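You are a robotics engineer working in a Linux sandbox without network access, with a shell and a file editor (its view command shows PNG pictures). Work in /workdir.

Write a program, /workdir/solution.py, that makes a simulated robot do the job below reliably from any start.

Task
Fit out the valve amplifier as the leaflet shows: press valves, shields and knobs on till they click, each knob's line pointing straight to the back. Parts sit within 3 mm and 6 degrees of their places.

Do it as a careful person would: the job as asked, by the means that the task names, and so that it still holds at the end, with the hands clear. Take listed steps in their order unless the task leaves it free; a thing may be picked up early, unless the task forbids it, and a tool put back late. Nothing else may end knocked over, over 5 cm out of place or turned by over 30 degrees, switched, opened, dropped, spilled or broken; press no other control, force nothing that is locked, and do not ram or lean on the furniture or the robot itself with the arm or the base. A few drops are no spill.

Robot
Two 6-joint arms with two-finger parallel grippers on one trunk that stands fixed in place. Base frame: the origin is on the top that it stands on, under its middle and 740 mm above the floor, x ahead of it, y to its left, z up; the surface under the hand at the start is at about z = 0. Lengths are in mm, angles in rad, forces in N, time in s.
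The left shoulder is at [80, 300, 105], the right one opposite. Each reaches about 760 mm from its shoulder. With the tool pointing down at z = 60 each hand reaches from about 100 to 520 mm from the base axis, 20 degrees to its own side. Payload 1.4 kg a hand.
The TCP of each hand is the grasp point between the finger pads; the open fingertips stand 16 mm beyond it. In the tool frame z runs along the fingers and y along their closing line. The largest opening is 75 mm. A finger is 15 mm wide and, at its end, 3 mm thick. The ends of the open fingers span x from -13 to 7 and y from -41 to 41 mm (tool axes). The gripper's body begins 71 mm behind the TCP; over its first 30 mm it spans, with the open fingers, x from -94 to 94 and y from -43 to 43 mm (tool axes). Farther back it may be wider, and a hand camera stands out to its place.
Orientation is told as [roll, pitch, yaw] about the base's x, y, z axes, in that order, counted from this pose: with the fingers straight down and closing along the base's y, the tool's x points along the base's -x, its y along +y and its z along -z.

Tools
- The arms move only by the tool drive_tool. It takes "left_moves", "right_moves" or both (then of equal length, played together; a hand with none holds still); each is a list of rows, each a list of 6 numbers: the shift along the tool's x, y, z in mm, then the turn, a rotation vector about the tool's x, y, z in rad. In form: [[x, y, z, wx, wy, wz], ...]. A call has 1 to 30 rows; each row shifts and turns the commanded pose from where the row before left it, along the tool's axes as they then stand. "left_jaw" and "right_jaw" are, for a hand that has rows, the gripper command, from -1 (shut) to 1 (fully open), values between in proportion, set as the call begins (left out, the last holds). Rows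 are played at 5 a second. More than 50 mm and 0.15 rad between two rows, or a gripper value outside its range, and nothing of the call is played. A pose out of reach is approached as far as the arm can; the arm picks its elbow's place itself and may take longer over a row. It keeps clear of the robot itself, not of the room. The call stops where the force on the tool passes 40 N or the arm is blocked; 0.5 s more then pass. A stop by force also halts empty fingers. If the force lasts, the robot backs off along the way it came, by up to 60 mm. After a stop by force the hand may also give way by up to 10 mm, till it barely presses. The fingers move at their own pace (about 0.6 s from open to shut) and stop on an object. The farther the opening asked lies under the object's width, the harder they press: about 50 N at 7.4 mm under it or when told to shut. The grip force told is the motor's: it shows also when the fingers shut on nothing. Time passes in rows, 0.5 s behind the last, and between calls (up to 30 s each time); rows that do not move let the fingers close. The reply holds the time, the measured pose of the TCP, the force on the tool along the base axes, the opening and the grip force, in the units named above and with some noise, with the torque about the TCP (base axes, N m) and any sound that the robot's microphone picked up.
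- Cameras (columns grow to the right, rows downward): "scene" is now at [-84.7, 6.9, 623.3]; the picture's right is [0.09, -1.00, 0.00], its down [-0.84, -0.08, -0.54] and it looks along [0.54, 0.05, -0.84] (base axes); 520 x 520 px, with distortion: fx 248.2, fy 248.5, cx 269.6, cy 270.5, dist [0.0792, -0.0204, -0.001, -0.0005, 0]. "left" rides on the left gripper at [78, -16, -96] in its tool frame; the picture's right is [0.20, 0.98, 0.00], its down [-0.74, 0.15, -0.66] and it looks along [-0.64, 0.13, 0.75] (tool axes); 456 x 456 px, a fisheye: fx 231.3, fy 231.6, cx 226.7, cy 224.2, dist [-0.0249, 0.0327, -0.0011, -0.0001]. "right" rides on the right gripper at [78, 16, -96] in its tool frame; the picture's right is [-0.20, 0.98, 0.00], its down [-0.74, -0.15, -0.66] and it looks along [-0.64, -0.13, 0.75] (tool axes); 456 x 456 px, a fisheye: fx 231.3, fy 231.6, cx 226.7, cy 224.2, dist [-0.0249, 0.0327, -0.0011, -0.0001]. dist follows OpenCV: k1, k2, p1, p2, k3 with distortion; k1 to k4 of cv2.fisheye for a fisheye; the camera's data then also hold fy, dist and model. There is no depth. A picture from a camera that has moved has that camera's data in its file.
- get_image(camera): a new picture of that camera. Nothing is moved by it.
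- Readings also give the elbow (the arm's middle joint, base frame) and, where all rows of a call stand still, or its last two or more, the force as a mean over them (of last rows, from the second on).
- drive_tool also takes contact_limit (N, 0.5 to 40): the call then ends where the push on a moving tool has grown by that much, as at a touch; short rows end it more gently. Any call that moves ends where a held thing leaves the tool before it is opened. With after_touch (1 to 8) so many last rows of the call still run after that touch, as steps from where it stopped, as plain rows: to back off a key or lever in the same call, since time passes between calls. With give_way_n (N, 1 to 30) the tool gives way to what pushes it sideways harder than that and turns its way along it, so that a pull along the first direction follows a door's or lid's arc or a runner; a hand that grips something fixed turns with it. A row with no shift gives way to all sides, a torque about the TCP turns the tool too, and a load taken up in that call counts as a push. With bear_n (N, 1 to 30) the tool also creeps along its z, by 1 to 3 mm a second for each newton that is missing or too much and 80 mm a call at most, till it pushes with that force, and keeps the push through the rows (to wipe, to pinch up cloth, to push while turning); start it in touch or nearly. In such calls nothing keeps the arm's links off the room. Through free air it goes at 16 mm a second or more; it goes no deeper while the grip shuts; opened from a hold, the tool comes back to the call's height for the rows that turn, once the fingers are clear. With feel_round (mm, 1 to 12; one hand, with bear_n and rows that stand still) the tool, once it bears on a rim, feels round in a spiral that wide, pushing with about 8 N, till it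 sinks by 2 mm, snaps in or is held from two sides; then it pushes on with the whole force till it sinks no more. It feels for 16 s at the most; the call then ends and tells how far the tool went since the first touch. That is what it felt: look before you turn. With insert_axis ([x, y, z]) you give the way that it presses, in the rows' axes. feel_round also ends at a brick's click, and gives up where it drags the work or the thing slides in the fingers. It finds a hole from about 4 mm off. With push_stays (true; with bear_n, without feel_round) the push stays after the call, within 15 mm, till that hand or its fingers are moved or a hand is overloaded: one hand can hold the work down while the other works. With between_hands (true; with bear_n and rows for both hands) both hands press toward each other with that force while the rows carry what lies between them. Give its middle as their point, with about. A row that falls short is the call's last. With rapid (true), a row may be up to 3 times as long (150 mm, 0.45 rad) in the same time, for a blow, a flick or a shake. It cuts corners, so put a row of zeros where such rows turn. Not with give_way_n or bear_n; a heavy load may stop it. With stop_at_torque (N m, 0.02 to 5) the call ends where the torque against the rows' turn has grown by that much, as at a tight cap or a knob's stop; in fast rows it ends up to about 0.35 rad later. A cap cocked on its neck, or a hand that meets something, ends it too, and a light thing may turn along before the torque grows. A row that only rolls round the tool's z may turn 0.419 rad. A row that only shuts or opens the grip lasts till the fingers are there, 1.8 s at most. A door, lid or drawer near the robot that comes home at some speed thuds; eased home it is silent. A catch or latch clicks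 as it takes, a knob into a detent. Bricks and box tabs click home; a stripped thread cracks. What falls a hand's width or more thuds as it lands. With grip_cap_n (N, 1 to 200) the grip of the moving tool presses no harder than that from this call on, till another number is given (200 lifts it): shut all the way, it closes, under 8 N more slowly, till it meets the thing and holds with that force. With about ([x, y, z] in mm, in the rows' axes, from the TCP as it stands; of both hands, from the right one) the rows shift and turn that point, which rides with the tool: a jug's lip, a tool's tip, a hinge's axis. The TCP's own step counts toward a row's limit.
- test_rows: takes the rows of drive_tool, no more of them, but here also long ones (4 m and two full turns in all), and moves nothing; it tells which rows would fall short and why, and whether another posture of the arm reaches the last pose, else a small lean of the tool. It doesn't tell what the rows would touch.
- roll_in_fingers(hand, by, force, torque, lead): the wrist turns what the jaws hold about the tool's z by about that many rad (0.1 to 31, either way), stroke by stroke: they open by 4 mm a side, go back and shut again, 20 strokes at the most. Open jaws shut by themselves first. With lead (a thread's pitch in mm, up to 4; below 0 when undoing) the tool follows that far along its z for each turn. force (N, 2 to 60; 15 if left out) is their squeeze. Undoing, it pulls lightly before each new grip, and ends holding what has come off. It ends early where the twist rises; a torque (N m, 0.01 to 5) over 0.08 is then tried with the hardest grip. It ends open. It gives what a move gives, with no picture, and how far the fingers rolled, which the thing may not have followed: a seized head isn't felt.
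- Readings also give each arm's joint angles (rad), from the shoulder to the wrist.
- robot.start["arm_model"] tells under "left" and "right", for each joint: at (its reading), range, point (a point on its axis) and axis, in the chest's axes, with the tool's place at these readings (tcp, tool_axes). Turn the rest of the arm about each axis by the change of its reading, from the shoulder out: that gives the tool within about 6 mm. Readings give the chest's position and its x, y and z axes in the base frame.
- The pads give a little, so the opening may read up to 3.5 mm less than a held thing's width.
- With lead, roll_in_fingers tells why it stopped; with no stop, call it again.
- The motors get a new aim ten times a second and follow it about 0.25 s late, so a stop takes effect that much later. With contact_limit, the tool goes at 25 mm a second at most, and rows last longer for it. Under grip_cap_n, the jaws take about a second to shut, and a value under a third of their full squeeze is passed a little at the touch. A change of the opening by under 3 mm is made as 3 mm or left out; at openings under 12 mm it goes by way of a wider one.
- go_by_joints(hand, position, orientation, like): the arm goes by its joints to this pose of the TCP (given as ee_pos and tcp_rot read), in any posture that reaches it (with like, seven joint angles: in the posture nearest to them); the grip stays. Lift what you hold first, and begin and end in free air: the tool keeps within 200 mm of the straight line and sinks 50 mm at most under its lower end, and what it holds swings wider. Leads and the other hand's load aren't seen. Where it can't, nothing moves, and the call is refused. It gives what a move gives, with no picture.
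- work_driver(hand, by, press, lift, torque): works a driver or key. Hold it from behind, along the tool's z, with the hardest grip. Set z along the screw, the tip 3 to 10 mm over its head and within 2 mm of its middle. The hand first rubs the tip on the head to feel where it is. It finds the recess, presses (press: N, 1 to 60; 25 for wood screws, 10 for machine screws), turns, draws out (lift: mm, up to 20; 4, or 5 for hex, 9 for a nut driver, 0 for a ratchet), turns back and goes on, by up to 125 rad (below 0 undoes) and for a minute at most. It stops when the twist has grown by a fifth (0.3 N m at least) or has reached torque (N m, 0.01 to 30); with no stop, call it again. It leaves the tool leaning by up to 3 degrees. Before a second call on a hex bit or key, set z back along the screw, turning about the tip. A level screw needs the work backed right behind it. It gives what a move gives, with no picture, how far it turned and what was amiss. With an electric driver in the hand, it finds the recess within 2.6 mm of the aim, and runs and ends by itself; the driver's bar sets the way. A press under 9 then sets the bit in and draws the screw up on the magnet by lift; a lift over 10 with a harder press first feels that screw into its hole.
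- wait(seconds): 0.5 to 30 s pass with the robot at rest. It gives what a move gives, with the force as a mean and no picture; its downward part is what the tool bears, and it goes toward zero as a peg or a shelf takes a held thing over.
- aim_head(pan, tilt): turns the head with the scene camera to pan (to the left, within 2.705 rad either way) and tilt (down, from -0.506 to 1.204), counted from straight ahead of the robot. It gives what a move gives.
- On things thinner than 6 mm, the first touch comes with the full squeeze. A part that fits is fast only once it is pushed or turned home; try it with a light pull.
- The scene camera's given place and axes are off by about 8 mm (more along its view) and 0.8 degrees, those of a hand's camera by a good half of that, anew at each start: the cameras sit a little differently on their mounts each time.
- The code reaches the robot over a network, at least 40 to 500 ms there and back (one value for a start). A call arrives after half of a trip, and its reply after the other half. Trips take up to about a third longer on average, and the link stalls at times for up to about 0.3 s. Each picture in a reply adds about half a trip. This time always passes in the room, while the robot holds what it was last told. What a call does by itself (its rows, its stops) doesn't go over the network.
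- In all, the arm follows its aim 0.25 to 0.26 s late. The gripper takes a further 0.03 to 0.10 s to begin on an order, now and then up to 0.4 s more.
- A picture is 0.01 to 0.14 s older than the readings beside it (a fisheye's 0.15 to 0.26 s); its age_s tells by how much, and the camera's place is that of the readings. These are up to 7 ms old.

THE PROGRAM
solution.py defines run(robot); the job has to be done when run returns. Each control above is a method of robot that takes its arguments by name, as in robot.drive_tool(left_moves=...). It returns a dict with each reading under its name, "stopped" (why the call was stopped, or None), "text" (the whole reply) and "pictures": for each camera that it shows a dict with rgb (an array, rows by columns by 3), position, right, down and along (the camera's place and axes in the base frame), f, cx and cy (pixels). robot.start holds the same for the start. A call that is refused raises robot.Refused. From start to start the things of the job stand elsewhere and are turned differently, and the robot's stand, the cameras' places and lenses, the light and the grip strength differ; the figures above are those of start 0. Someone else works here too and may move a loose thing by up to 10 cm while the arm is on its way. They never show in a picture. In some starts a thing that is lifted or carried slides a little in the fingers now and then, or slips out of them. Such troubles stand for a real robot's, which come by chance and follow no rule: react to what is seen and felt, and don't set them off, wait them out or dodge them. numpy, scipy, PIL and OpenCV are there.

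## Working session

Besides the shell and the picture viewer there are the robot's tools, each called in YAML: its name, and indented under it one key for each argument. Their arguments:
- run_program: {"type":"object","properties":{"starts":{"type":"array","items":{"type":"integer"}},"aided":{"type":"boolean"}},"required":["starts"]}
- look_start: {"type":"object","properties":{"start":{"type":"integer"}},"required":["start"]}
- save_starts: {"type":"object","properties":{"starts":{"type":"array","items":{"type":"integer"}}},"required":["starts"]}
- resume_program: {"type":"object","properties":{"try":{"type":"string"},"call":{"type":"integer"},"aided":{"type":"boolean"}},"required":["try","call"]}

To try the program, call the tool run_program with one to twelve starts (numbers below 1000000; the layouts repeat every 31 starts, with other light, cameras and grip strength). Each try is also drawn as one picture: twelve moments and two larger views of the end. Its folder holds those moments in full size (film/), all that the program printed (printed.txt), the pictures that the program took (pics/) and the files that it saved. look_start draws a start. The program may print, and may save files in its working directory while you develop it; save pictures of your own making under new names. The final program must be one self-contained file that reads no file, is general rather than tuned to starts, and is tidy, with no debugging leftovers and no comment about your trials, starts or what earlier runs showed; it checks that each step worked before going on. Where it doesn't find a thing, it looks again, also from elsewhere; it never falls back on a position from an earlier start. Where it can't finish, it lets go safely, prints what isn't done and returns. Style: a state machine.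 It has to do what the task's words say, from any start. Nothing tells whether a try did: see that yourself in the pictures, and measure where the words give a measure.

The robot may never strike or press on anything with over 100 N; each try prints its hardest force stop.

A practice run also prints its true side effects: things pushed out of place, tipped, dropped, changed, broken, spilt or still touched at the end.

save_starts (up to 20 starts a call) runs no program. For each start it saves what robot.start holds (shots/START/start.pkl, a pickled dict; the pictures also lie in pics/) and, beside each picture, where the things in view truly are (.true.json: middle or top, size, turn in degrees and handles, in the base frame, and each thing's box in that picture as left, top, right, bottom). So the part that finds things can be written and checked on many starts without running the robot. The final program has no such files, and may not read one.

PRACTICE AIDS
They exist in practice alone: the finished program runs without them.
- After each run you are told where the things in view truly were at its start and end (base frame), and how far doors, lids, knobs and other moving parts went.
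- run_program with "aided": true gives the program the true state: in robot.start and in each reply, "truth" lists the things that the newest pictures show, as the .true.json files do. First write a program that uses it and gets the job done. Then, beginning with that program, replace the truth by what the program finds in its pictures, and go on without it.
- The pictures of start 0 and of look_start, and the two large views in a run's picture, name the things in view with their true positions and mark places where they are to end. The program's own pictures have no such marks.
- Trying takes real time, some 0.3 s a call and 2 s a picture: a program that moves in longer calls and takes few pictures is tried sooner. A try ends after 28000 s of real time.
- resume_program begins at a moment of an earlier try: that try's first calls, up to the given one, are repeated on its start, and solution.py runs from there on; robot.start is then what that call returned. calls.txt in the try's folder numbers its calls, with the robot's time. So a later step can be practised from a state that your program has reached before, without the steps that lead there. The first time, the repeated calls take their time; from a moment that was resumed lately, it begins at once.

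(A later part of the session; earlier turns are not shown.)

```bash
cd /workdir; cat src/f_sight.py src/f_table.py
```

```text
# ---------------------------------------------------------------- seeing parts
# A small convolutional network looks at cuts of a picture, scaled to PIXEL mm. It answers to parts that stand about
# upright in the cut: each cell of 4 by 4 pixels tells which kind of part it lies on, where that part's foot and top
# are, and how unsure it is of these four numbers.

PIXEL = 0.8
BLOCK = [(288, 32), (32, 32)]
LAYERS = [(108, 16), (64, 32), *BLOCK, (128, 32), *BLOCK * 5, (32, 14)]
DILATIONS = ((1, 1), (2, 2), (4, 1), (2, 1))


def neighbours(x, step=(1, 1)):
    (height, width, _), (down, across) = x.shape, step
    x = np.pad(x, ((down, down), (across, across), (0, 0)))
    return np.concatenate([x[i * down:, j * across:][:height, :width] for i in range(3) for j in range(3)], -1)


def halved(x):
    return np.concatenate([x[i::2, j::2] for i in (0, 1) for j in (0, 1)], -1)


def network(x, weights):
    layers = iter(weights)

    def dense(x):
        matrix = next(layers)
        return (x.reshape(-1, x.shape[-1]) @ matrix[1:] + matrix[0]).reshape(*x.shape[:2], -1)

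    def residual(x, step=(1, 1)):
        return x + dense(np.maximum(dense(neighbours(x, step)), 0))

    fine = residual(dense(halved(np.maximum(dense(neighbours(halved(x))), 0))))
    coarse = dense(halved(np.maximum(fine, 0)))
    for step in DILATIONS:
        coarse = residual(coarse, step)
    return dense(np.maximum(residual(fine + coarse.repeat(2, 0).repeat(2, 1)), 0))


def cell_grid(shape, step, pad=0):
    rows, columns = ((np.arange(-pad, size // step + pad) + 0.5) * step - size / 2 for size in shape)
    return PIXEL * np.stack(np.meshgrid(columns, rows), -1)


class Cut:
    """What the network makes of a view round a target. Places in a cut are in mm, on a plane through the target."""

    def __init__(self, view, target, up, shape, mirrors=(1,)):
        along = unit(target - view.eye)
        right = unit(np.cross(along, up))
        self.view, self.target, self.axes = view, target, np.column_stack([right, np.cross(along, right), along])
        pixels = view.project(self.points(cell_grid(shape, 8, 1))).astype(np.float32)
        pixels = cv2.resize(pixels, None, fx=8, fy=8)[8:-8, 8:-8]
        image = np.log(cv2.remap(view.rgb, pixels, None, cv2.INTER_LINEAR) + np.float32(10)) - view.level
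        y = np.concatenate([network(image[:, ::m], WEIGHTS)[:, ::m] * np.where(np.isin(range(14), (6, 8)), m, 1)
                            for m in mirrors]).reshape(-1, 14)
        odds = np.exp(y[:, :6] - y[:, :6].max(1, keepdims=True))
        odds = (odds / odds.sum(1, keepdims=True))[:, 1:]
        kept, cells = odds.sum(1) > 0.1, np.tile(cell_grid(shape, 4).reshape(-1, 1, 2), (len(mirrors), 1, 1))
        self.odds = odds[kept] / len(mirrors)
        self.votes = cells[kept] + 8 * PIXEL * y[kept, 6:10].reshape(-1, 2, 2)
        self.variances = np.square(PIXEL * np.exp(y[kept, 10:].clip(-2, 4))).reshape(-1, 2, 2)

    def points(self, places):
        return self.target + places @ self.axes[:, :2].T

    def places(self, points):
        seen = (points - self.view.eye) @ self.axes
        return seen[..., :2] / seen[..., 2:] * norm(self.target - self.view.eye)

    def gather(self, kind, ends):
        """Where the cells that vote for about these ends put them, the variances, and how much of the part shows."""
        for reach in (11, 6, 3):
            miss = (np.square(self.votes - ends) / (reach ** 2 + 4 * self.variances)).sum((1, 2))
            share = self.odds[:, KINDS.index(kind)] * np.exp(-miss / 2)
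            weights = share[:, None, None] / self.variances
            total = weights.sum(0) + 1e-4
            ends = ends + (weights * (self.votes - ends)).sum(0) / total
        radius = 0.85 * kind.radius
        area = radius * (np.pi * radius + 2 * norm(ends[1] - ends[0]) * max(1 - 1.2 * kind.radius / kind.length, 0.5))
        return ends, 12 / total + 0.04, min(share.sum() * (4 * PIXEL) ** 2 / area, 1.0)

    def finds(self):
        """(share, kind, view, foot and top) of all that looks like a part."""
        for kind, odds in zip(KINDS, self.odds.T):
            votes, sureness = self.votes[odds > 0.4], 1 / self.variances[odds > 0.4].sum((1, 2))
            while len(votes) > 10:
                first = votes[sureness.argmax()]
                ends, _, share = self.gather(kind, first)
                if share > 0.3:
                    yield share, kind, self.view, self.points(ends)
                others = np.minimum(*(norm((votes - e).mean(1)) for e in (first, ends))) > kind.radius
                votes, sureness = votes[others], sureness[others]


class Sighting:
    """Where a view shows the ends of a part that is expected about there."""

    def __init__(self, view, part):
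        self.cut = Cut(view, part.centre, part.axis, (144, 80), (1, -1))
        self.ends, variances, self.share = self.cut.gather(part.kind, self.cut.places(part.ends))
        covariance = np.diag(variances.ravel() / min(2 * self.share + 1e-3, 1) ** 2) + view.doubt ** 2 * np.tile(np.eye(2), (2, 2))
        self.whiten = np.linalg.inv(np.linalg.cholesky(covariance))

    def misfit(self, ends):
        return self.whiten @ (self.cut.places(ends) - self.ends).ravel()


def shows(view, point, farthest=380):
    return 50 < norm(point - view.eye) < farthest and view.inside(view.project(point), 8)


def refined(part, views, frame, spread, rounds=3):
    """The part as the views show it, free to turn and shift in a frame by about spread; and each view's support."""
    local, x, spread = inv(frame) @ part.T, np.zeros(6), np.multiply(spread, [DEG] * 3 + [1] * 3)
    views, support = [view for view in views if shows(view, part.centre)], np.zeros(0)
    for _ in range(rounds if views else 0):
        sightings = [Sighting(view, part) for view in views]

        def misfit(x):
            ends = Part(part.kind, nudged(frame, x * spread) @ local).ends
            return np.concatenate([x] + [sighting.misfit(ends) for sighting in sightings])

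        best = least_squares(misfit, x, loss='soft_l1', f_scale=2, ftol=1e-3)
        x, part = best.x, Part(part.kind, nudged(frame, best.x * spread) @ local)
        support = np.array([s.share for s in sightings]) / (1 + (norm(best.fun[6:].reshape(-1, 4)) / 6) ** 2)
    return part, support


def line_angle(view, knob):
    """How far a knob's line is turned from the knob's x, how dark it shows, and how squarely its top is seen."""
    grey, radii = np.log(view.rgb.mean(2, dtype=np.float32) + 10), np.arange(2.5, 8.1, 0.25)
    angle, facing = 0.0, unit(view.eye - knob.ends[1]) @ knob.axis
    for turns, shifts, flanks in ((np.arange(-180, 180, 5), np.arange(-1.5, 1.6, 0.5), np.min),
                                  (np.arange(-20, 20.1, 0.5), np.arange(-1.6, 1.7, 0.1), np.mean)):
        x, y = np.broadcast_arrays(radii, shifts[:, None, None] + np.array([-1.7, 1.7, -0.35, 0.35])[:, None])
        local = np.stack([x - 5.5, y, np.full_like(x, KNOB.length)], -1)
        axes = turn(2, angle + turns * DEG)
        local = np.einsum('tij,sfrj->tsfri', axes, local) + 5.5 * axes[:, None, None, None, :, 0]
        seen = sample(grey, view.project(apply(knob.T, local)), cv2.INTER_CUBIC)
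        darkness = (flanks(seen[:, :, :2], 2) - seen[:, :, 2:].mean(2)).mean(-1).max(1)
        angle += turns[darkness.argmax()] * DEG
    return wrap(angle), darkness.max(), facing


# ---------------------------------------------------------------- what is on the table

BOARD, BOARD_HALF = 9.0, np.array([80, 95])
COLLARS = [(np.array([x, y, BOARD]), radius) for x, radius in ((42, 15), (-28, 11)) for y in (-62, 0, 62)]
TILES = level_grid((-165, -440), (165, 440), 110, 0.0).reshape(-1, 3)
# Where parts that haven't been found yet may be.
UNSEEN = [block([-200, -480, 0], [200, 450, 64]), block([-85, 195, 0], [85, 395, 100]), block([-97, -171, 0], [96, 171, 95])]


def locate_board(views, side):
    """The pose of the wooden board on one side of the amplifier, or None."""
    def outline(x, y):
        outside = np.maximum(np.abs(x) - BOARD_HALF[0], np.abs(y) - BOARD_HALF[1])
        return np.sign(-outside) * (np.abs(outside) < 10)

    grid, total, weights = level_grid((-150, 295 * side - 160), (150, 295 * side + 160), 2.0, BOARD), 0, 1e-9
    for view in views:
        pixels = view.project(grid)
        r, g, b = np.moveaxis(np.log(sample(view.rgb, pixels) + np.float32(4)), -1, 0)
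        weight = view.inside(pixels) * (g > view.level - 0.6) * (r - g < 0.65) * unit(view.eye - grid)[..., 2] ** 8
        total, weights = total + weight * (r - g), weights + weight
    score, T = best_outline(total / weights, grid, outline, BOARD_HALF + 26, np.arange(-12, 12.1, 1))
    return T if score > 0.15 else None


def crossings(kind, finds):
    """Parts of a kind where the finds of two views cross, those that most views agree on first."""
    shares, views, ends = zip(*[find[:1] + find[2:] for find in finds if find[1] is kind])
    eyes = np.array([view.eye for view in views])[:, None]
    rays = unit(np.array(ends) - eyes)
    i, j = np.nonzero(np.triu(norm(eyes - eyes[:, 0]) > 30))
    normal = np.cross(rays[i], rays[j])
    p, q = (eyes[a] + rays[a] * ((np.cross(eyes[j] - eyes[i], rays[b]) * normal).sum(-1) / (norm(normal) ** 2 + 1e-9))[..., None]
            for a, b in ((i, j), (j, i)))
    ends = (p + q) / 2
    ends = ends[(norm(p - q).max(1) < 7) & (np.abs(norm(ends[:, 1] - ends[:, 0]) - kind.length) < 5 + 0.15 * kind.length)
                & (ends[..., 2].min(1) > -12) & (ends[..., 2].min(1) < DECK + 60)]
    agreement = (norm(np.cross(ends[:, None] - eyes, rays)).max(2) < 6) * np.array(shares)
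    votes = sum(agreement[:, [other is view for other in views]].max(1) for view in set(views))
    return [Part(kind, np.eye(4)).placed((foot + top) / 2, unit(top - foot)) for foot, top in ends[np.argsort(-votes)]]


class Table:
    """What is known of the things round the amplifier."""

    def __init__(self, world):
        self.fixed = AMPLIFIER + LEADS + [LEAFLET, Rod(*apply(inv(world), [[-15, 0, 0], [-85, 0, 620]]), 45)]
        self.boards, self.loose, self.fitted = {}, [], []

    def solids(self, but=None):
        solids = self.fixed + [part.solid() for part in self.loose + self.fitted if part is not but]
        for side, T in self.boards.items():
            solids.append(Box(T @ pose(p=BOARD / 2 * EZ), [*BOARD_HALF, BOARD / 2]))
            solids += [Rod(*apply(T, [at, at + 12 * EZ]), radius) for at, radius in COLLARS if side > 0]
        return solids

    def ground(self, point):
        if (np.abs(point[:2]) < [96, 171]).all():
            return DECK
        return BOARD * any((np.abs(apply(inv(T), point)[:2]) < BOARD_HALF).all() for T in self.boards.values())

    def lacking(self, kind):
        return sum(seat.kind is kind for seat in SEATS) - sum(part.kind is kind for part in self.loose + self.fitted)

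    def settled(self, part, views):
        """The part as the views show it, and their support; one that is nearly upright or level rests just so."""
        part, support = refined(part, views, pose(p=part.centre), (25, 25, 25, 10, 10, 10), 4)
        kind, floor = part.kind, self.ground(part.centre)
        if part.tilt < 13 * DEG:
            axis, height = EZ, floor + kind.length / 2
        elif abs(part.axis[2]) < 0.1 and kind is not KNOB:
            axis, height = unit(part.axis * [1, 1, 0]), floor + kind.radius
        else:
            return part, support
        if floor < DECK and abs(part.centre[2] - height) < 7:
            part = part.placed([*part.centre[:2], height], axis)
            return refined(part, views, pose(p=part.centre), (0.05, 0.05, 10, 5, 5, 0.05), 1)
        return part, support

    def any_way_up(self, part, views):
        """Like settled, but a part that isn't upright is also tried end for end, and a knob upright."""
        ways = [self.settled(part, views)]
        part = ways[0][0]
        if part.tilt > 40 * DEG:
            ways.append(self.settled(Part(part.kind, part.T @ pose(turn(0, np.pi), part.kind.length * EZ)), views))
        if part.kind is KNOB and part.tilt > 1 * DEG:
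            ways.append(self.settled(part.placed(part.centre, EZ), views))
        return max(ways, key=lambda way: way[1].sum())

    def finds_in(self, view):
        for tile in TILES:
            target = tile + (self.ground(tile) + 25) * EZ
            if shows(view, target, 310):
                for up in frame_along(unit(target - view.eye), EZ) @ turn(2, np.arange(0, 360, 30) * DEG) @ EX:
                    yield from Cut(view, target, up, (192, 192)).finds()

    def find_parts(self, finds, views):
        """Adds those of the parts that are still lacking which several of the views agree on."""
        found = []
        for kind in [kind for kind in KINDS if self.lacking(kind) and any(find[1] is kind for find in finds)]:
            tried = [part.centre for part in self.loose + self.fitted if part.kind is kind]
            enough = len(tried) + self.lacking(kind) + 3
            for guess in crossings(kind, finds):
                if len(tried) < enough and all(norm(guess.centre - centre) > 1.5 * kind.radius for centre in tried):
                    tried.append(guess.centre)
                    near = sorted((v for v in views if shows(v, guess.centre)), key=lambda v: norm(v.eye - guess.centre))[:6]
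                    part, support = self.any_way_up(guess, near)
                    if np.sort(support)[:-1].sum() > 0.4 and -5 < part.centre[2] - self.ground(part.centre) < 65:
                        found.append((support.sum() / (len(support) + 3), part))
        for _, part in sorted(found, key=lambda pair: -pair[0]):
            if self.lacking(part.kind) and all(other.solid().distance(part.centre) > 3 for other in self.loose + self.fitted
                                               if (other.kind, part.kind) != (PREAMP, SHIELD)):
                self.loose.append(part)
```

```bash
cd /workdir; cat src/g_plan.py; cat dev/spy.py dev/truth.py dev/names.py dev/lib.py dev/pack.py build.py
```

```text
# ---------------------------------------------------------------- planning

BACK_OFF = 48.0
HARDEST_PUSH = 34.0
COST_OF_REGRASP = 9.0


def backed(T, distance=BACK_OFF):
    return T @ pose(p=-distance * EZ)


def room_at(space, tool, lift):
    """For tool poses (n, 4, 4): about the least room in mm, up to 9, while the hand comes, goes and lifts."""
    arm, least = space.arm, np.zeros(len(tool))
    left = np.flatnonzero(tool[:, 2, 2] < 0)
    left = left[joint_margin(solve_joints(inv(arm.cal.base) @ tool[left])) > 0]
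    least[left] = 9
    for T in (tool, backed(tool), backed(tool, 20), moved(tool, lift * EZ), moved(tool, lift / 2 * EZ)):
        if len(left):
            q = arm.readings_for(T[left])
            hand, room = space.gaps(q)
            hand = (hand + 3 * (space.hand[:, 3] < 3.2)).min(1)
            least[left] = np.min([least[left], 100 * (joint_margin(q) - 0.04), hand, room], 0)
            left = left[least[left] > 0]
    return least


class Plan:
    """An arm takes a part with a grasp (the tool in the part's frame) to a goal, its seat or a resting place."""

    def __init__(self, cost, arm, part, grasp, goal, goal_grasp, opening):
        self.cost, self.arm, self.part, self.grasp, self.opening = cost, arm, part, grasp, opening
        self.goal, self.goal_tool = goal, goal.T @ goal_grasp

    @property
    def seat(self):
        return self.goal if self.goal in SEATS else None


class Planner:
    """Plans for one part, with the fingers opened by play more than its width; surroundings(arm) lists the obstacles."""

    def __init__(self, arms, surroundings, part, play, rng):
        self.arms, self.part, self.kind, self.rng = arms, part, part.kind, rng
        self.grasps, self.opening, self.tables = SPINS @ self.kind.grasps[:, None], self.kind.width + play, {}
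        self.spaces = {arm: Space(arm, surroundings(arm), self.opening) for arm in arms}

    def costs(self, arm, place, grasps):
        """What it costs to hold the part at a place with each of the grasps: for lack of room, and of strength at a seat."""
        tool, seated = (place.T @ grasps).reshape(-1, 4, 4), place in SEATS
        room = room_at(self.spaces[arm], tool, self.kind.lift if seated else 24)
        costs = np.where(room > 0, 14 / (room.clip(0) + 1), np.inf)
        if seated and (room > 0).any():
            q, foot = arm.readings_for(tool[room > 0]), place.ends[0]
            limit, least = arm.push_limit(q, foot), self.kind.snap if self.part.stands_at(place) else self.kind.trial
            costs[room > 0] += np.where(limit < least, np.inf, COST_OF_REGRASP * (limit < self.kind.snap)) \
                + 8 * np.abs(arm.push_lead(q, foot, self.kind.snap)[:, 4:]).sum(1).clip(max=0.2)
        return costs.reshape(grasps.shape[:-2])

    def table(self, arm, place, wanted):
        """Costs by grasp and by spin about the part's axis; infinite for grasps that aren't wanted."""
        if (arm, place) not in self.tables:
            self.tables[arm, place] = np.full(self.grasps.shape[:2], np.nan)
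        table = self.tables[arm, place]
        new = wanted & np.isnan(table[:, 0])
        table[new] = self.costs(arm, place, self.grasps[new])
        return np.where(wanted[:, None], table, np.inf)

    def leg(self, arm, part, goal):
        """The best plan with one grasp at both places. The spin is kept for a knob's seat and for a part that is there."""
        seated = goal in SEATS
        start = self.table(arm, part, self.kind.fitting | (not seated))
        end = self.table(arm, goal, np.isfinite(start).any(1))
        keyed = seated and (self.kind is KNOB or part.stands_at(goal))
        total = start + (end if keyed else end.min(1, keepdims=True)) + self.kind.costs[:, None]
        grasp, spin = np.unravel_index(total.argmin(), total.shape)
        return Plan(total[grasp, spin] + norm(part.centre - arm.cal.base[:3, 3]) / 100, arm, part, self.grasps[grasp, spin],
                    goal, self.grasps[grasp, spin if keyed else end[grasp].argmin()], self.opening)

    def direct(self, seats, part=None):
        """The best plan to one of the seats, of which the first are preferred."""
        plans = [(self.leg(arm, part or self.part, seat), k) for k, seat in enumerate(seats) for arm in self.arms]
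        return min(plans, key=lambda pair: pair[0].cost + 2 * pair[1])[0]

    def resting_places(self, arm, count):
        """Free places on the table, with the part upright if it can stand, else lying."""
        kind, rng, obstacles = self.kind, self.rng, self.spaces[arm].obstacles
        tilts = [90] if kind not in (SHIELD, KNOB) else [0, 0, 0, 90] if kind is SHIELD else [0, 0, 30, 30, 90]
        for _ in range(40 * count):
            spot = arm.cal.base[:3, 3] * [1, 1, 0] + turn(2, rng.uniform(-1.6, 1.6)) @ [rng.uniform(150, 430), 0, 0]
            tilt = rng.choice(tilts) * DEG
            place = Part(kind, pose(turn(2, rng.uniform(-np.pi, np.pi)) @ turn(1, tilt), spot + kind.radius * np.sin(tilt) * EZ))
            if np.abs(place.ends[:, 1]).max() < 385 and place.ends[:, 0].max() < 195 and \
                    gaps(place.ends * [1, 1, 0] + 45 * EZ, 0, obstacles, 60).min() > 35 and \
                    all(o.distance(place.ends).min() > kind.radius + 16 for o in obstacles):
                yield place
                count -= 1
                if not count:
                    return

    def by_way_of_rest(self, seats, count, enough):
        """The first leg of the best way over a resting place, with the cost of the whole way; or None."""
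        best = None
        usable = [arm for arm in self.arms if np.isfinite(self.table(arm, self.part, self.kind.fitting | True)).any()]
        for arm in usable:
            for place in self.resting_places(arm, count):
                first = self.leg(arm, self.part, place)
                if first.cost + 5 < (best.cost if best else np.inf):
                    onward = self.direct(seats, place).cost if seats else 0
                    first.cost += min(onward, 60 + 10 * place.tilt + norm(place.centre) / 50) - 5
                    best = min(first, best or first, key=lambda plan: plan.cost)
                    if best.cost < enough:
                        return best
        return best

    def onward(self, plan, grasp, goals):
        """The plan anew for the part as it is now held, to the first of the goals that it can be brought to; or None."""
        for goal in goals:
            grasps = (SPINS[:1] if self.kind is KNOB and goal in SEATS else SPINS) @ grasp
            likeness = ((goal.T @ grasps)[:, :3, :3] * plan.goal_tool[:3, :3]).sum((1, 2))
            costs = self.costs(plan.arm, goal, grasps) + 6 * np.sqrt((3 - likeness).clip(0))
            if np.isfinite(costs).any():
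                return Plan(costs.min(), plan.arm, plan.part, grasp, goal, grasps[costs.argmin()], plan.opening)
        return None


def viewpoints(arm, obstacles, target, rng, distance, steepness, avoid=(), count=6000):
    """Joint angles and camera places from which an arm sees a target, ahead of its fingers and unhidden."""
    up = rng.uniform(steepness, 1, count)
    towards = (turn(2, rng.uniform(-np.pi, np.pi, count)) @ np.stack([np.sqrt(1 - up ** 2), 0 * up, up], 1)[..., None])[..., 0]
    eyes = target + towards * rng.uniform(*distance, (count, 1))
    axes = frame_along(-towards, rng.normal(size=(count, 3)))
    axes = axes @ turn(1, rng.uniform(-0.25, 0.25, count)) @ turn(0, -rng.uniform(0.3, 0.6, count))
    tool = pose(axes, eyes) @ inv(arm.cal.mount)
    kept = np.flatnonzero(joint_margin(solve_joints(inv(arm.cal.base) @ tool)) > 0.12)[:600]
    if not len(kept):
        return np.zeros((0, 6)), np.zeros((0, 3))
    q, eyes = arm.readings_for(tool[kept]), eyes[kept]
    clear = (Space(arm, [*obstacles, *avoid]).clearance(q) > 22) & unhidden(eyes, target, obstacles)
    return q[clear], eyes[clear]


def unhidden(eyes, targets, obstacles):
    return gaps(targets + (eyes - targets) * np.linspace(0.14, 0.95, 18)[:, None, None], 0, obstacles).min(0) > 1


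import pickle, time, traceback
np.set_printoptions(precision=1, suppress=True, linewidth=200)
_print = print
def print(*a, end='\n'):
    with open('notes.txt', 'a') as f: f.write(' '.join(map(str, a)) + end)
class Spy(Job):
    def __init__(s, robot):
        super().__init__(robot); s.file = open('log.pkl', 'wb'); s.tag = ''; s.last = {}; s.now = 0; s.f = 0
        s.rng = np.random.default_rng(int(abs(robot.start['pictures']['scene']['position'][0]) * 1000))
        get, drive, look, push = robot.get_image, robot.drive_tool, Arm.look, Arm.push
        def get_image(camera): s.last = get(camera=camera); return s.last
        def drive_tool(**k):
            r = drive(**k); s.now = r['time_s']
            if r['stopped'] or 'out of reach' in r['text'] or 'thud' in r['text'] or 'crack' in r['text']:
                a = s.arms['right_moves' in k]
                print(f'\n  !! {s.tag} t={s.now}', a.name, 'q', np.round(a.joints_in(r), 2).tolist(), 'F', r[a.name + '_ft_force'], 'f', round(s.f), '|', ' / '.join(l for l in r['text'].split('\n') if not l.startswith(('left_', 'right_', 'chest', 'head', 'time')))[:330])
            return r
        def look_(a, pushing=False):
            v = look(a, pushing); s.log(v, pushing); return v
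        def push_(a, T, p, f):
            s.f = f; push(a, T, p, f)
            if a.clicked: print(f' SNAP {f:.0f}', end='')
        robot.get_image, robot.drive_tool, Arm.look, Arm.push = get_image, drive_tool, look_, push_
        for name in 'start calibrate survey choose inspect make_plan pick lift carry align press retry release leave put_down review recover'.split():
            def state(name=name, f=getattr(s, name)):
                s.tag = name; r = f(); getattr(s, 'after_' + name, lambda: 0)(); return r
            state.__name__ = name; setattr(s, name, state)
    def after_start(s):
        w = s.arms[0].root @ inv(s.arms[0].cal.base); s.amp = np.round((w[:3, 3] - [35, 0, 0]) / 50) * 50 + [35, 0, 0]; s.truths = []
    def log(s, v, pushing):
        if 'truth' not in s.last: return
        s.truths = [t for t in s.last['truth'] if t['name'] in NAMES] + s.truths[:600]; o = s.other(v.arm)
        pic = dict(s.last['pictures'][v.arm.name]); rgb = pic.pop('rgb')
        jpg = cv2.imencode('.jpg', np.asarray(rgb), [cv2.IMWRITE_JPEG_QUALITY, 96, cv2.IMWRITE_JPEG_SAMPLING_FACTOR, cv2.IMWRITE_JPEG_SAMPLING_FACTOR_444])[1].tobytes()
        pickle.dump(dict(pic=pic, jpg=jpg, T=v.T, tool=v.tool, cam=v.arm.name, tag=s.tag, truth=s.last['truth'], patches=v.patches, amp=s.amp, q=v.arm.q, pushing=pushing, time=s.now, opening=v.arm.opening,
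            others=np.concatenate([np.column_stack([c.points, c.radii * f]) for c, f in zip(o.solids(), (.8, .8, .8, .8, 1))]).astype('f'), loose=[(KINDS.index(p.kind), p.T) for p in s.table.loose],
            held=(s.held.kind.name, s.held.T, s.plan.arm.name, s.plan.arm.T) if s.held else None), s.file); s.file.flush()
    def error(s, p, n=40):
        L = [t for t in getattr(s, 'truths', [])[:n] if NAMES[t['name']] is p.kind]
        if not L: return np.zeros(3), '?'
        D = [norm(t['centre'] - s.amp - p.centre) for t in L]; t = L[next(i for i, d in enumerate(D) if d < min(D) + 12)]; d = p.centre - t['centre'] + s.amp
        return d, f"{d} t{p.tilt / DEG:.0f}/{t['tilt']}" + (f" y{wrap(np.arctan2(p.T[1, 0], p.T[0, 0]) - (t['yaw'] + 90) * DEG) / DEG:.0f}" if p.kind is KNOB else '')
    def after_survey(s):
        print(f'\nSURVEY t={s.now:.0f} found', len(s.table.loose), 'lacking', [s.table.lacking(k) for k in KINDS], [(p.kind.name, p.centre, s.error(p, 600)[1]) for p in s.table.loose if norm(s.error(p, 600)[0]) > 4], end='')
    def after_inspect(s): print(f'\n{s.now:.0f}', s.part.kind.name[:6], s.part.centre.round(), 'err', s.error(s.part)[1], end='')
    def after_make_plan(s):
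        p = s.plan; g = p.grasp; print(f' {p.arm.name[0]}{p.cost:.0f}@{np.arctan2(-g[2, 0], -g[2, 2]) / DEG:.0f}', 'seat' if p.seat else f'rest{p.goal.tilt / DEG:.0f}', end='')
    def after_pick(s): print(f' w{s.plan.arm.opening:.0f}', '' if s.watcher or not s.plan.seat else 'NOWATCH', end='')
    def measure_held(s, *a):
        old = s.held; s.seen = super().measure_held(*a); d = norm(old.ends - s.held.ends).max()
        if d > 4: print(f' (shift {d:.0f} {s.tag})', end='')
        return s.seen
    def after_align(s): print(' | al', s.error(s.seen)[1], end='')
    def after_retry(s): print(' RETRY', end='')
    def after_leave(s): print(' LEFT', s.error(s.table.loose[-1])[1], end='')
    def after_put_down(s): print(' PUT', s.error(s.table.loose[-1])[1], end='')
    def after_release(s): print(' =>', s.error(s.plan.seat, 14)[1], end='')
    def after_review(s): print(f'\nREVIEW t={s.now:.0f}', [s.error(p, 60)[1] for p in s.table.fitted if p.kind is KNOB or norm(s.error(p, 60)[0]) > 1.8])
def run(robot):
    try: Spy(robot).run()
    except Exception: print(traceback.format_exc()); _print('CRASH')
NAMES = {'small preamp valve': PREAMP, 'power valve': POWER, 'rectifier valve': RECTIFIER, 'valve shield': SHIELD, 'control knob': KNOB}
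def rough_part(t, amp, sign=1):
    k = NAMES[t['name']]; c = np.array(t['centre']) - amp; tilt = t['tilt'] * DEG
    R = turn(2, (t['yaw'] + 90) * DEG) if t['tilt'] < 3 else turn(2, (t['yaw'] + 90 * sign) * DEG) @ turn(1, tilt)
    return Part(k, pose(R, c - k.length / 2 * R[:, 2]))
def view_of(e): return View(dict(e['pic'], rgb=cv2.imdecode(np.frombuffer(e['jpg'], np.uint8), 1)), e['T'])
def axis_of(az, tilt): return np.stack([np.cos(az) * np.sin(tilt), np.sin(az) * np.sin(tilt), np.cos(tilt) + 0 * az], -1)
UV4=np.stack(np.meshgrid(*[np.arange(114)*4+1.5]*2),-1).reshape(-1,2)
def depth_of(e,T=None):
    L=[(e['tool'],e['cam'],e['opening'])]
    if 'others' not in e and e['held'] and e['held'][2]!=e['cam']: L.append((e['held'][3],e['held'][2],next(k.width for k in KINDS if k.name==e['held'][0])-2))
    B=[np.column_stack([apply(T_,(h:=hand_spheres(SIDE[n],o))[:,:3]),h[:,3]]) for T_,n,o in L];B[0]=B[0][:78]
    B=np.concatenate(B+([e['others']] if 'others' in e else [])).astype('f');v=View(dict(e['pic'],rgb=np.zeros((456,456,3),'u1')),e['T']);r=v.rays(UV4).astype('f');c=B[:,:3]-v.eye.astype('f');al=r@c.T
    h=np.square(B[:,3])-np.square(c).sum(1)+al*al;d=np.where((h>0)&(al>20),al-np.sqrt(h.clip(0)),510).min(1)
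    for b in AMPLIFIER[:4]:
        t=(b.centre-v.eye+np.array([-1,1])[:,None,None]*(b.half-2))/r;lo,hi=t.min(0).max(1),t.max(0).min(1);d=np.where((lo<hi)&(lo>0),np.minimum(d,lo),d)
    d[(UV4[:,1]>345)&(np.abs(UV4[:,0]-228)<130)]=30
    return cv2.morphologyEx((d.clip(0,510)/2).astype('u1').reshape(114,114),cv2.MORPH_OPEN,np.ones((2,2)))
def add_unlisted(L):
    tracks=[]
    for i,e in enumerate(L):
        for l in e['labs']:
            if l['why']=='held': continue
            t=next((t for t in tracks if t['l']['k']==l['k'] and norm(t['l']['c']-l['c'])<4),None)
            if t is None: t=dict(l=l,first=0 if e['tag'] in('cal','survey','inspect') else i);tracks.append(t)
            t['last']=len(L) if abs(l['c'][1])<120 and l['c'][2]>60 else i
    for i,e in enumerate(L):
        for t in tracks:
            if t['first']<=i<=t['last'] and not any(m['k'] in(t['l']['k'],3) and norm(m['c']-t['l']['c'])<12 for m in e['labs']): e['labs'].append(dict(t['l'],why='unlisted'))
NAMES = {'small preamp valve': PREAMP, 'power valve': POWER, 'rectifier valve': RECTIFIER, 'valve shield': SHIELD, 'control knob': KNOB}
import glob,pickle,sys,json,time
for f in sorted(glob.glob('/workdir/src/[a-x]_*.py')): exec(compile(open(f).read(),f,'exec'))
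np.set_printoptions(precision=2,suppress=True,linewidth=200)
def load_net(name):
    flat=np.load(f'/workdir/data/{name}.npy');o=[];i=0
    for a,b in LAYERS: o.append(flat[i:i+(a+1)*b].reshape(a+1,b));i+=(a+1)*b
    globals()['WEIGHTS']=o
# packs run logs: pictures as jpeg
import pickle,sys,os,cv2,numpy as np
for d in sys.argv[1:]:
    out='data/'+os.path.basename(d.rstrip('/'))+'.pkl';L=[]
    if not os.path.exists(d+'/log.pkl'): continue
    with open(d+'/log.pkl','rb') as f:
        while True:
            try: e=pickle.load(f)
            except Exception: break
            if 'jpg' not in e:
                e['jpg']=cv2.imencode('.jpg',np.asarray(e['pic']['rgb']),[cv2.IMWRITE_JPEG_QUALITY,97,cv2.IMWRITE_JPEG_SAMPLING_FACTOR,cv2.IMWRITE_JPEG_SAMPLING_FACTOR_444])[1].tobytes()
                e['pic']={k:v for k,v in e['pic'].items() if k!='rgb'}
            L.append(e)
    pickle.dump(L,open(out,'wb'));os.remove(d+'/log.pkl');print(out,len(L),end='; ')
import glob,sys
parts=[open(f).read() for f in sorted(glob.glob('/workdir/src/[a-x]_*.py'))]
for f in sys.argv[1:]: parts.append(open(f).read())
open('/workdir/solution.py','w').write(''.join(parts))
compile(''.join(parts),'solution.py','exec')
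```

```bash
cd /workdir; cat src/h_job.py
```

```text
# ---------------------------------------------------------------- the job

SEARCH = [np.zeros(3)] * 2 + [turn(2, k * 2.4) @ EX * (1.1 + 0.1 * k) for k in range(12)]
GRIP = 50
MOST_TRIES = 10


class Job:
    """The state machine: each state is a method that does one step, checks it, and gives the next state."""

    def __init__(self, robot):
        self.robot, self.rng = robot, np.random.default_rng(0)
        self.arms, self.table, self.tries = [], None, dict.fromkeys(SEATS, 0)
        self.seats, self.part, self.plan, self.watcher = [], None, None, None
        self.held, self.reaching, self.line_read = None, False, False
        self.last_seen, self.misses, self.mishaps, self.reviews = np.zeros(3), 0, 0, 0

    def run(self):
        state, setbacks = self.start, 0
        while state and setbacks < 80:
            try:
                state = state()
            except (Setback, self.robot.Refused) as setback:
                print(f'Setback in {state.__name__}: {setback}')
                state, setbacks = self.recover, setbacks + 1
        self.finish()

    # -------- moving and looking

    def other(self, arm):
        return self.arms[arm is self.arms[0]]

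    def obstacles(self, arm, but=None):
        return self.table.solids(but) + self.other(arm).solids()

    def go(self, arm, q, avoid=(), **options):
        load = self.held.balls() if self.held and arm is self.plan.arm else None
        space = Space(arm, [*self.obstacles(arm), *avoid], options.get('opening'), load)
        for _ in range(4):
            way = space.route(arm.q, q, self.rng)
            if way is not None and arm.can_follow(way):
                return arm.follow(way, **options)
        raise NoWay(f'there is no clear way for the {arm.name} arm')

    def park(self, *arms, avoid=()):
        for arm in arms:
            if travel(arm.q - arm.rest) > 25:
                self.go(arm, arm.rest, avoid, still=0)
            if arm.opening < 70:
                arm.grip(75)

    def views_of(self, target, count, but=None, distance=(130, 200), steepness=0.4, avoid=(), earlier=()):
        """Pictures of a target, from directions that differ as much as they can from each other and from earlier ones."""
        views = []
        for arm in sorted(self.arms, key=lambda arm: norm(arm.cal.base[:3, 3] - target)):
            if len(views) < count:
                self.park(self.other(arm), avoid=avoid)
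                q, eyes = viewpoints(arm, self.obstacles(arm, but), target, self.rng, distance, steepness, avoid)
                towards, left = unit(eyes - target), np.ones(len(q), bool)
                while len(views) < count and left.any() and (~left).sum() < count + 4:
                    variety = np.min([left * 0.9] + [norm(towards - unit(v.eye - target)) for v in (*earlier, *views)], 0)
                    best = np.where(left, variety + 0.3 * towards[:, 2] - travel(q - arm.q) / 2500, -np.inf).argmax()
                    left[best] = False
                    with suppress(NoWay):
                        self.go(arm, q[best], avoid)
                        views.append(arm.look())
        return views

    def post_watcher(self):
        """The free arm puts its camera where it sees the seat from the side."""
        plan, arm, watcher = self.plan, self.plan.arm, self.other(self.plan.arm)
        kind, self.watcher = plan.part.kind, None
        hover, foot = moved(plan.goal_tool, kind.lift * EZ), plan.seat.ends[0] + (kind.entry + 8) * EZ
        taken = [plan.goal_tool, moved(hover, 15 * EZ), backed(plan.goal_tool), backed(plan.part.T @ plan.grasp)]
        busy = [solid for T in taken for solid in arm.solids(arm.readings_for(T), plan.opening)]
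        q, eyes = viewpoints(watcher, self.obstacles(watcher, plan.part) + busy, foot, self.rng, (140, 300), 0.2,
                             [plan.part.solid()], 16000)
        towards, own = unit(eyes - foot), unit(apply(hover, arm.cal.mount[:3, 3]) - foot)
        worth = norm(np.cross(towards, own)) * norm(towards[:, :2]) ** 0.7 / (norm(eyes - foot) + 30)
        for best in np.argsort(-worth)[:4]:
            with suppress(NoWay):
                self.go(watcher, q[best])
                self.watcher = watcher
                return

    def with_line(self, knob, views, most=np.pi):
        """A knob with its x along the line that the views show, and whether they do show it."""
        readings = [(*line_angle(view, knob), view) for view in views if shows(view, knob.centre)]
        readings = [(facing / norm(view.eye - knob.centre), angle) for angle, darkness, facing, view in readings
                    if darkness > 0.2 and facing > 0.3 and abs(angle) < most]
        return Part(KNOB, knob.T @ pose(turn(2, max(readings, default=(0, 0))[1]))), bool(readings)

    def check_place(self):
        """The part is where the hand is going; small differences are taken over."""
        part, views = self.plan.part, [self.plan.arm.look()]
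        seen, support = refined(part, views, pose(p=part.centre), (0.7, 0.7, 6, 6, 6, 1))
        if part.kind is KNOB:
            seen = self.with_line(seen, views)[0]
        if support.sum() < 0.15 or norm(seen.ends - part.ends).max() > 11 or seen.T[:3, 0] @ part.T[:3, 0] < np.cos(20 * DEG):
            raise Setback(f'the {part.kind.name} is not where it was')
        part.T = seen.T

    def holds(self):
        kind = self.plan.part.kind
        return kind.width - 6 < self.plan.arm.opening < 2 * kind.radius + 2

    def measure_held(self, watcher=None, pushing=False):
        """Finds anew how the part sits in the fingers; gives the part in the world."""
        views = [self.plan.arm.look(pushing)] + ([watcher.look()] if watcher else [])
        if not self.holds():
            raise Setback(f'the {self.held.kind.name} has slipped from the fingers')
        held, tool = self.held, views[0].tool
        held = held.placed(held.centre * [1, 0, 1], unit(held.axis * [1, 0, 1]))
        views[0].doubt = 0.3
        part, _ = refined(Part(held.kind, tool @ held.T), views, tool, (1.2, 6, 1.2, 2.5, 0.7, 2.5))
        if part.kind is KNOB:
            part, self.line_read = self.with_line(part, views)
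        self.held = Part(part.kind, inv(tool) @ part.T)
        return part

    def goal_tool(self):
        """The pose of the tool, near the planned one, that brings the part as it is now held to the goal."""
        goal, R = self.plan.goal, self.plan.goal_tool[:3, :3]
        if self.plan.seat and self.held.kind is KNOB:
            return goal.T @ inv(self.held.T)
        R = swing(R @ self.held.axis, goal.axis) @ R
        return pose(R, goal.ends[0] - R @ self.held.ends[0])

    def planner(self, part, play):
        return Planner(self.arms, lambda arm: self.table.solids(part) + self.other(arm).solids(self.other(arm).rest, 75),
                       part, play, self.rng)

    def let_go(self):
        arm = self.plan.arm
        arm.grip(self.plan.opening)
        self.held = None
        arm.follow(arm.line(backed(arm.T)), pace=12)
        self.reaching = False

    # -------- states

    def start(self):
        picture = self.robot.start['pictures']['scene']
        for pan, tilt in ((0, 1.0), (0.3, 0.9), (-0.3, 0.9), (0, 0.7)):
            world = locate_amplifier(View(picture, given_pose(picture)))
            if world is not None:
                self.table, self.arms = Table(world), [Arm(self.robot, name, world) for name in SIDE]
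                return self.calibrate
            self.robot.aim_head(pan=pan, tilt=tilt)
            picture = self.robot.get_image(camera='scene')['pictures']['scene']
        return None

    def calibrate(self):
        """Each arm looks at the print on the deck from a dozen postures that differ as much as they can."""
        for arm in self.arms:
            self.park(*self.arms, avoid=UNSEEN)
            q, _ = viewpoints(arm, self.obstacles(arm), np.array([-25, 0, DECK + 20]), self.rng, (180, 250), 0.55, UNSEEN)
            visited = [arm.q]
            while len(arm.cal.samples) < 12 and len(visited) < min(25, len(q)):
                visited.append(q[(norm(q[:, None] - visited).min(1) * (len(visited) > 1) - 0.15 * norm(q - arm.q)).argmax()])
                with suppress(NoWay):
                    self.go(arm, visited[-1], UNSEEN)
                    arm.look()
            if len(arm.cal.samples) < 12:
                raise Setback(f'the {arm.name} camera does not find the print')
        return self.survey

    def survey(self):
        """Looks at the table tile by tile: at all of it the first time, later from where a part went missing outwards."""
        table, first, views, finds = self.table, len(self.table.boards) < 2, [], []
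        targets = np.array([tile + (table.ground(tile) + 30) * EZ for tile in TILES])
        seen, focus = np.zeros(len(TILES)), targets[-1] if first else self.last_seen
        self.park(*self.arms)
        while seen.min() < 2 and (first or table.lacking(self.seats[0].kind)):
            k = np.where(seen < 2, norm(targets - focus), np.inf).argmin()
            for view in self.views_of(targets[k], int(2 - seen[k]), None, (170, 240), 0.65, UNSEEN, views):
                views.append(view)
                finds += table.finds_in(view)
                seen += (norm(targets - view.eye) < 280) & (unit(view.eye - targets)[:, 2] > 0.6) & \
                    view.inside(view.project(targets), 50) & unhidden(view.eye, targets, table.solids() + view.arm.solids()[-1:])
            seen[k] = 2
            if not first:
                table.find_parts(finds, views)
        if first:
            boards = {side: locate_board(views, side) for side in SIDE.values()}
            table.boards = {side: T for side, T in boards.items() if T is not None}
            if len(table.boards) < 2:
                raise Setback('the boards are not both in sight')
            table.find_parts(finds, views)
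        return self.choose

    def open_seats(self):
        """The empty seats of the first step that isn't done; a shield needs its valve under it."""
        fitted = self.table.fitted
        for step in STEPS:
            seats = [seat for seat in step if seat not in fitted and self.tries[seat] < MOST_TRIES and (
                seat.kind is not SHIELD or any(norm(part.ends[0] - seat.ends[0]) < 5 for part in fitted))]
            if seats:
                return seats
        return []

    def choose(self):
        self.plan, self.seats = None, self.open_seats()
        if not self.seats:
            return self.review
        parts = [part for part in self.table.loose if part.kind is self.seats[0].kind]
        if not parts:
            self.tries[self.seats[0]] += 3
            return self.survey
        self.part = min(parts, key=lambda part: 12 * part.tries + min(self.planner(part, 13).direct(self.seats).cost, 40)
                        - 100 * any(part.stands_at(seat) for seat in self.seats))
        self.part.tries += 1
        return self.inspect

    def inspect(self):
        """A close look at the chosen part from several sides."""
        part, table = self.part, self.table
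        views = self.views_of(part.centre, 2 if part.tilt < 5 * DEG else 4, part)
        seen, support = table.any_way_up(part, views)
        if support.sum() < 0.35 * max(len(views), 2):
            print(f'the {part.kind.name} is gone from its place')
            table.loose.remove(part)
            self.last_seen, self.tries[self.seats[0]] = part.centre, self.tries[self.seats[0]] + 1
            return self.survey
        part.T = (self.with_line(seen, views)[0] if part.kind is KNOB else Part(part.kind, np.eye(4)).placed(seen.centre, seen.axis)).T
        return self.make_plan

    def make_plan(self):
        seats = [seat for seat in self.seats if self.part.stands_at(seat)] or self.seats
        self.tries[seats[0]] += 1
        for play, count in ((13, 40), (7, 150)):
            planner = self.planner(self.part, play)
            plan = planner.direct(seats)
            if plan.cost > 22 and not self.part.stands_at(seats[0]) or plan.cost == np.inf:
                plan = min(plan, planner.by_way_of_rest(seats, count, 22) or plan, key=lambda plan: plan.cost)
            if plan.cost < np.inf:
                self.plan = plan
                return self.pick
        raise Setback(f'no grasp reaches the {self.part.kind.name}')

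    def pick(self):
        plan, arm, part = self.plan, self.plan.arm, self.plan.part
        self.park(self.other(arm))
        self.watcher = None
        if plan.seat:
            self.park(arm)
            self.post_watcher()
        self.go(arm, arm.readings_for(backed(part.T @ plan.grasp)), opening=plan.opening)
        self.check_place()
        self.reaching = True
        arm.follow(arm.line(part.T @ plan.grasp), pace=12)
        self.check_place()
        if norm(arm.T[:3, 3] - (part.T @ plan.grasp)[:3, 3]) > 2:
            arm.follow(arm.line(part.T @ plan.grasp), pace=4)
        arm.aim(np.zeros(3), (part.T @ plan.grasp)[:3, 3], within=1.0, tries=3)
        arm.grip(0, GRIP)
        if not self.holds():
            raise Setback(f'the fingers closed to {arm.opening:.0f} mm on the {part.kind.name}')
        self.held, self.misses, self.mishaps = Part(part.kind, inv(arm.T) @ part.T), 0, 0
        self.table.loose.remove(part)
        if plan.seat and part.stands_at(plan.seat) and part.kind is not KNOB:
            self.measure_held(self.watcher)
            return self.align if part.kind is SHIELD else self.press
        return self.lift

    def lift(self):
        arm, part = self.plan.arm, self.measure_held()
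        clear = [seat.ends[0, 2] + part.kind.lift + 6 for seat in SEATS if part.stands_at(seat)]
        arm.follow(arm.line(moved(arm.T, (max(clear[0] - part.ends[0, 2], 2) if clear else 26) * EZ)), pace=8)
        self.measure_held()
        return self.carry

    def carry(self):
        plan, arm = self.plan, self.plan.arm
        planner = Planner([arm], self.obstacles, plan.part, plan.opening - self.held.kind.width, self.rng)
        goals = [plan.goal] * (self.mishaps < 3) + list(planner.resting_places(arm, 60)) + [plan.part]
        self.plan = plan = planner.onward(plan, inv(self.held.T), goals) or plan
        self.go(arm, arm.readings_for(moved(self.goal_tool(), (plan.part.kind.lift + 12 if plan.seat else 24) * EZ)))
        self.misses = 0
        return self.align if plan.seat else self.put_down

    def align(self):
        """Brings the foot to where the shoulder alone lowers it into the mouth of the seat."""
        arm, kind = self.plan.arm, self.held.kind
        shift = kind.entry * EZ + SEARCH[self.misses]
        mouth = self.plan.seat.ends[0] + shift
        for attempt in range(8):
            self.measure_held(self.watcher)
            foot, goal = self.held.ends[0], self.goal_tool()
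            hover = arm.raised(moved(goal, shift), foot, 7)
            offset, twist = apply(arm.T, foot) - mouth, norm(rotvec(hover[:3, :3] @ arm.T[:3, :3].T))
            if twist > 25 * DEG:
                raise Setback(f'the {kind.name} has turned in the fingers')
            if offset[2] > kind.lift - kind.entry - 5 and (twist > 4 * DEG or norm(offset[:2]) > 5):
                arm.follow(arm.line(moved(goal, kind.lift * EZ)), pace=6)
                if kind is SHIELD and attempt < 3:
                    continue
            if twist > (1.5 + 0.25 * attempt) * DEG or not 3 < offset[2] < 12:
                arm.follow(arm.line(hover), pace=6)
            elif norm(arm.wrist_step(foot, mouth)[1]) < 0.45 + 0.07 * attempt:
                break
            arm.aim(foot, mouth)
        return self.press

    def press(self):
        """Tries lightly whether the part has found its way in, then pushes harder and harder till it clicks."""
        arm, seat, kind, foot = self.plan.arm, self.plan.seat, self.held.kind, self.held.ends[0]
        rim, goal, arm.clicked = seat.ends[0, 2] + kind.entry, self.goal_tool(), False
        limit = min(arm.push_limit(arm.readings_for(goal), seat.ends[0]), HARDEST_PUSH)
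        arm.sink(foot, min(rim - (6 if kind is KNOB else 3), apply(arm.T, foot)[2] - 1))
        if kind.trial:
            arm.push_till_click(goal, foot, (kind.trial / 2, min(kind.trial, limit)))
        if not arm.clicked and kind is not SHIELD and self.measure_held(self.watcher, True).ends[0, 2] > rim - 2:
            return self.retry
        if kind is KNOB:
            goal = self.goal_tool()
            arm.follow(arm.line(moved(goal, 2 * EZ)), pace=5)
        in_reach = limit > kind.snap - 3 and (self.line_read or kind is not KNOB)
        if in_reach or kind.trial:
            arm.push_till_click(goal, foot, np.linspace(kind.trial, limit, int((limit - kind.trial) / 3.5) + 2)[1:])
        if arm.clicked:
            return self.release
        return self.retry if in_reach else self.leave

    def retry(self):
        """Lifts the part for a try a little to the side; one that stays down at its seat is fast already."""
        arm, seat, kind = self.plan.arm, self.plan.seat, self.held.kind
        self.misses += 1
        arm.relax()
        arm.sink(self.held.ends[0], seat.ends[0, 2] + kind.entry + 7)
        if self.measure_held(self.watcher, True).ends[0, 2] < seat.ends[0, 2] + 2:
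            return self.release
        if self.misses == len(SEARCH):
            raise Setback(f'the {kind.name} does not find its way in')
        return self.align

    def release(self):
        arm, seat = self.plan.arm, self.plan.seat
        arm.relax()
        self.table.fitted.append(seat)
        self.let_go()
        self.verify(seat, [arm.look()] + ([self.watcher.look()] if self.watcher else []))
        return self.choose

    def leave(self):
        """This grasp can't press the part home; it stays standing in its seat, to be taken again from above."""
        self.plan.arm.relax()
        self.table.loose.append(self.measure_held(self.watcher))
        self.let_go()
        return self.choose

    def put_down(self):
        arm = self.plan.arm
        self.measure_held()
        arm.follow(arm.line(moved(self.goal_tool(), -1.5 * EZ)), pace=6)
        self.table.loose.append(Part(self.held.kind, arm.T @ self.held.T))
        self.let_go()
        return self.choose

    def verify(self, seat, views):
        """Takes a part off the list of the fitted ones if the views show that it isn't home."""
        part, support = refined(seat, views, seat.T, (2, 2, 1, 1, 1, 5))
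        if support.sum() > 0.9 and part.ends[0, 2] > seat.ends[0, 2] + 4:
            print(f'a {seat.kind.name} is not home')
            self.table.fitted.remove(seat)
            self.table.loose.append(part)

    def review(self):
        self.reviews += 1
        views = [view for y in (70, -70) for view in self.views_of(np.array([-20, y, DECK + 30]), 2, None, (170, 230))]
        for seat in list(self.table.fitted):
            if seat.kind is not PREAMP:
                self.verify(seat, views)
        return self.choose if self.open_seats() and self.reviews < 3 else None

    def recover(self):
        """After a setback the hand comes clear, with the part if it still holds it."""
        if not self.table:
            return None
        if self.held:
            self.mishaps += 1
            self.plan.arm.relax()
            if self.holds() and self.mishaps < 7 and self.plan.seat not in self.table.fitted:
                return self.lift
            self.last_seen = apply(self.plan.arm.T, self.held.centre)
        if self.reaching:
            self.reaching = False
            self.let_go()
        if any(len(arm.cal.samples) < 12 for arm in self.arms):
            return self.calibrate
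        return self.choose if len(self.table.boards) == 2 else self.survey

    def finish(self):
        with suppress(Setback, self.robot.Refused):
            if self.held:
                self.let_go()
            self.park(*self.arms)
        undone = [seat.kind.name for seat in SEATS if not self.table or seat not in self.table.fitted]
        print('Not fitted: ' + ', '.join(undone) if undone else 'All valves, shields and knobs are fitted.')


def run(robot):
    Job(robot).run()
```

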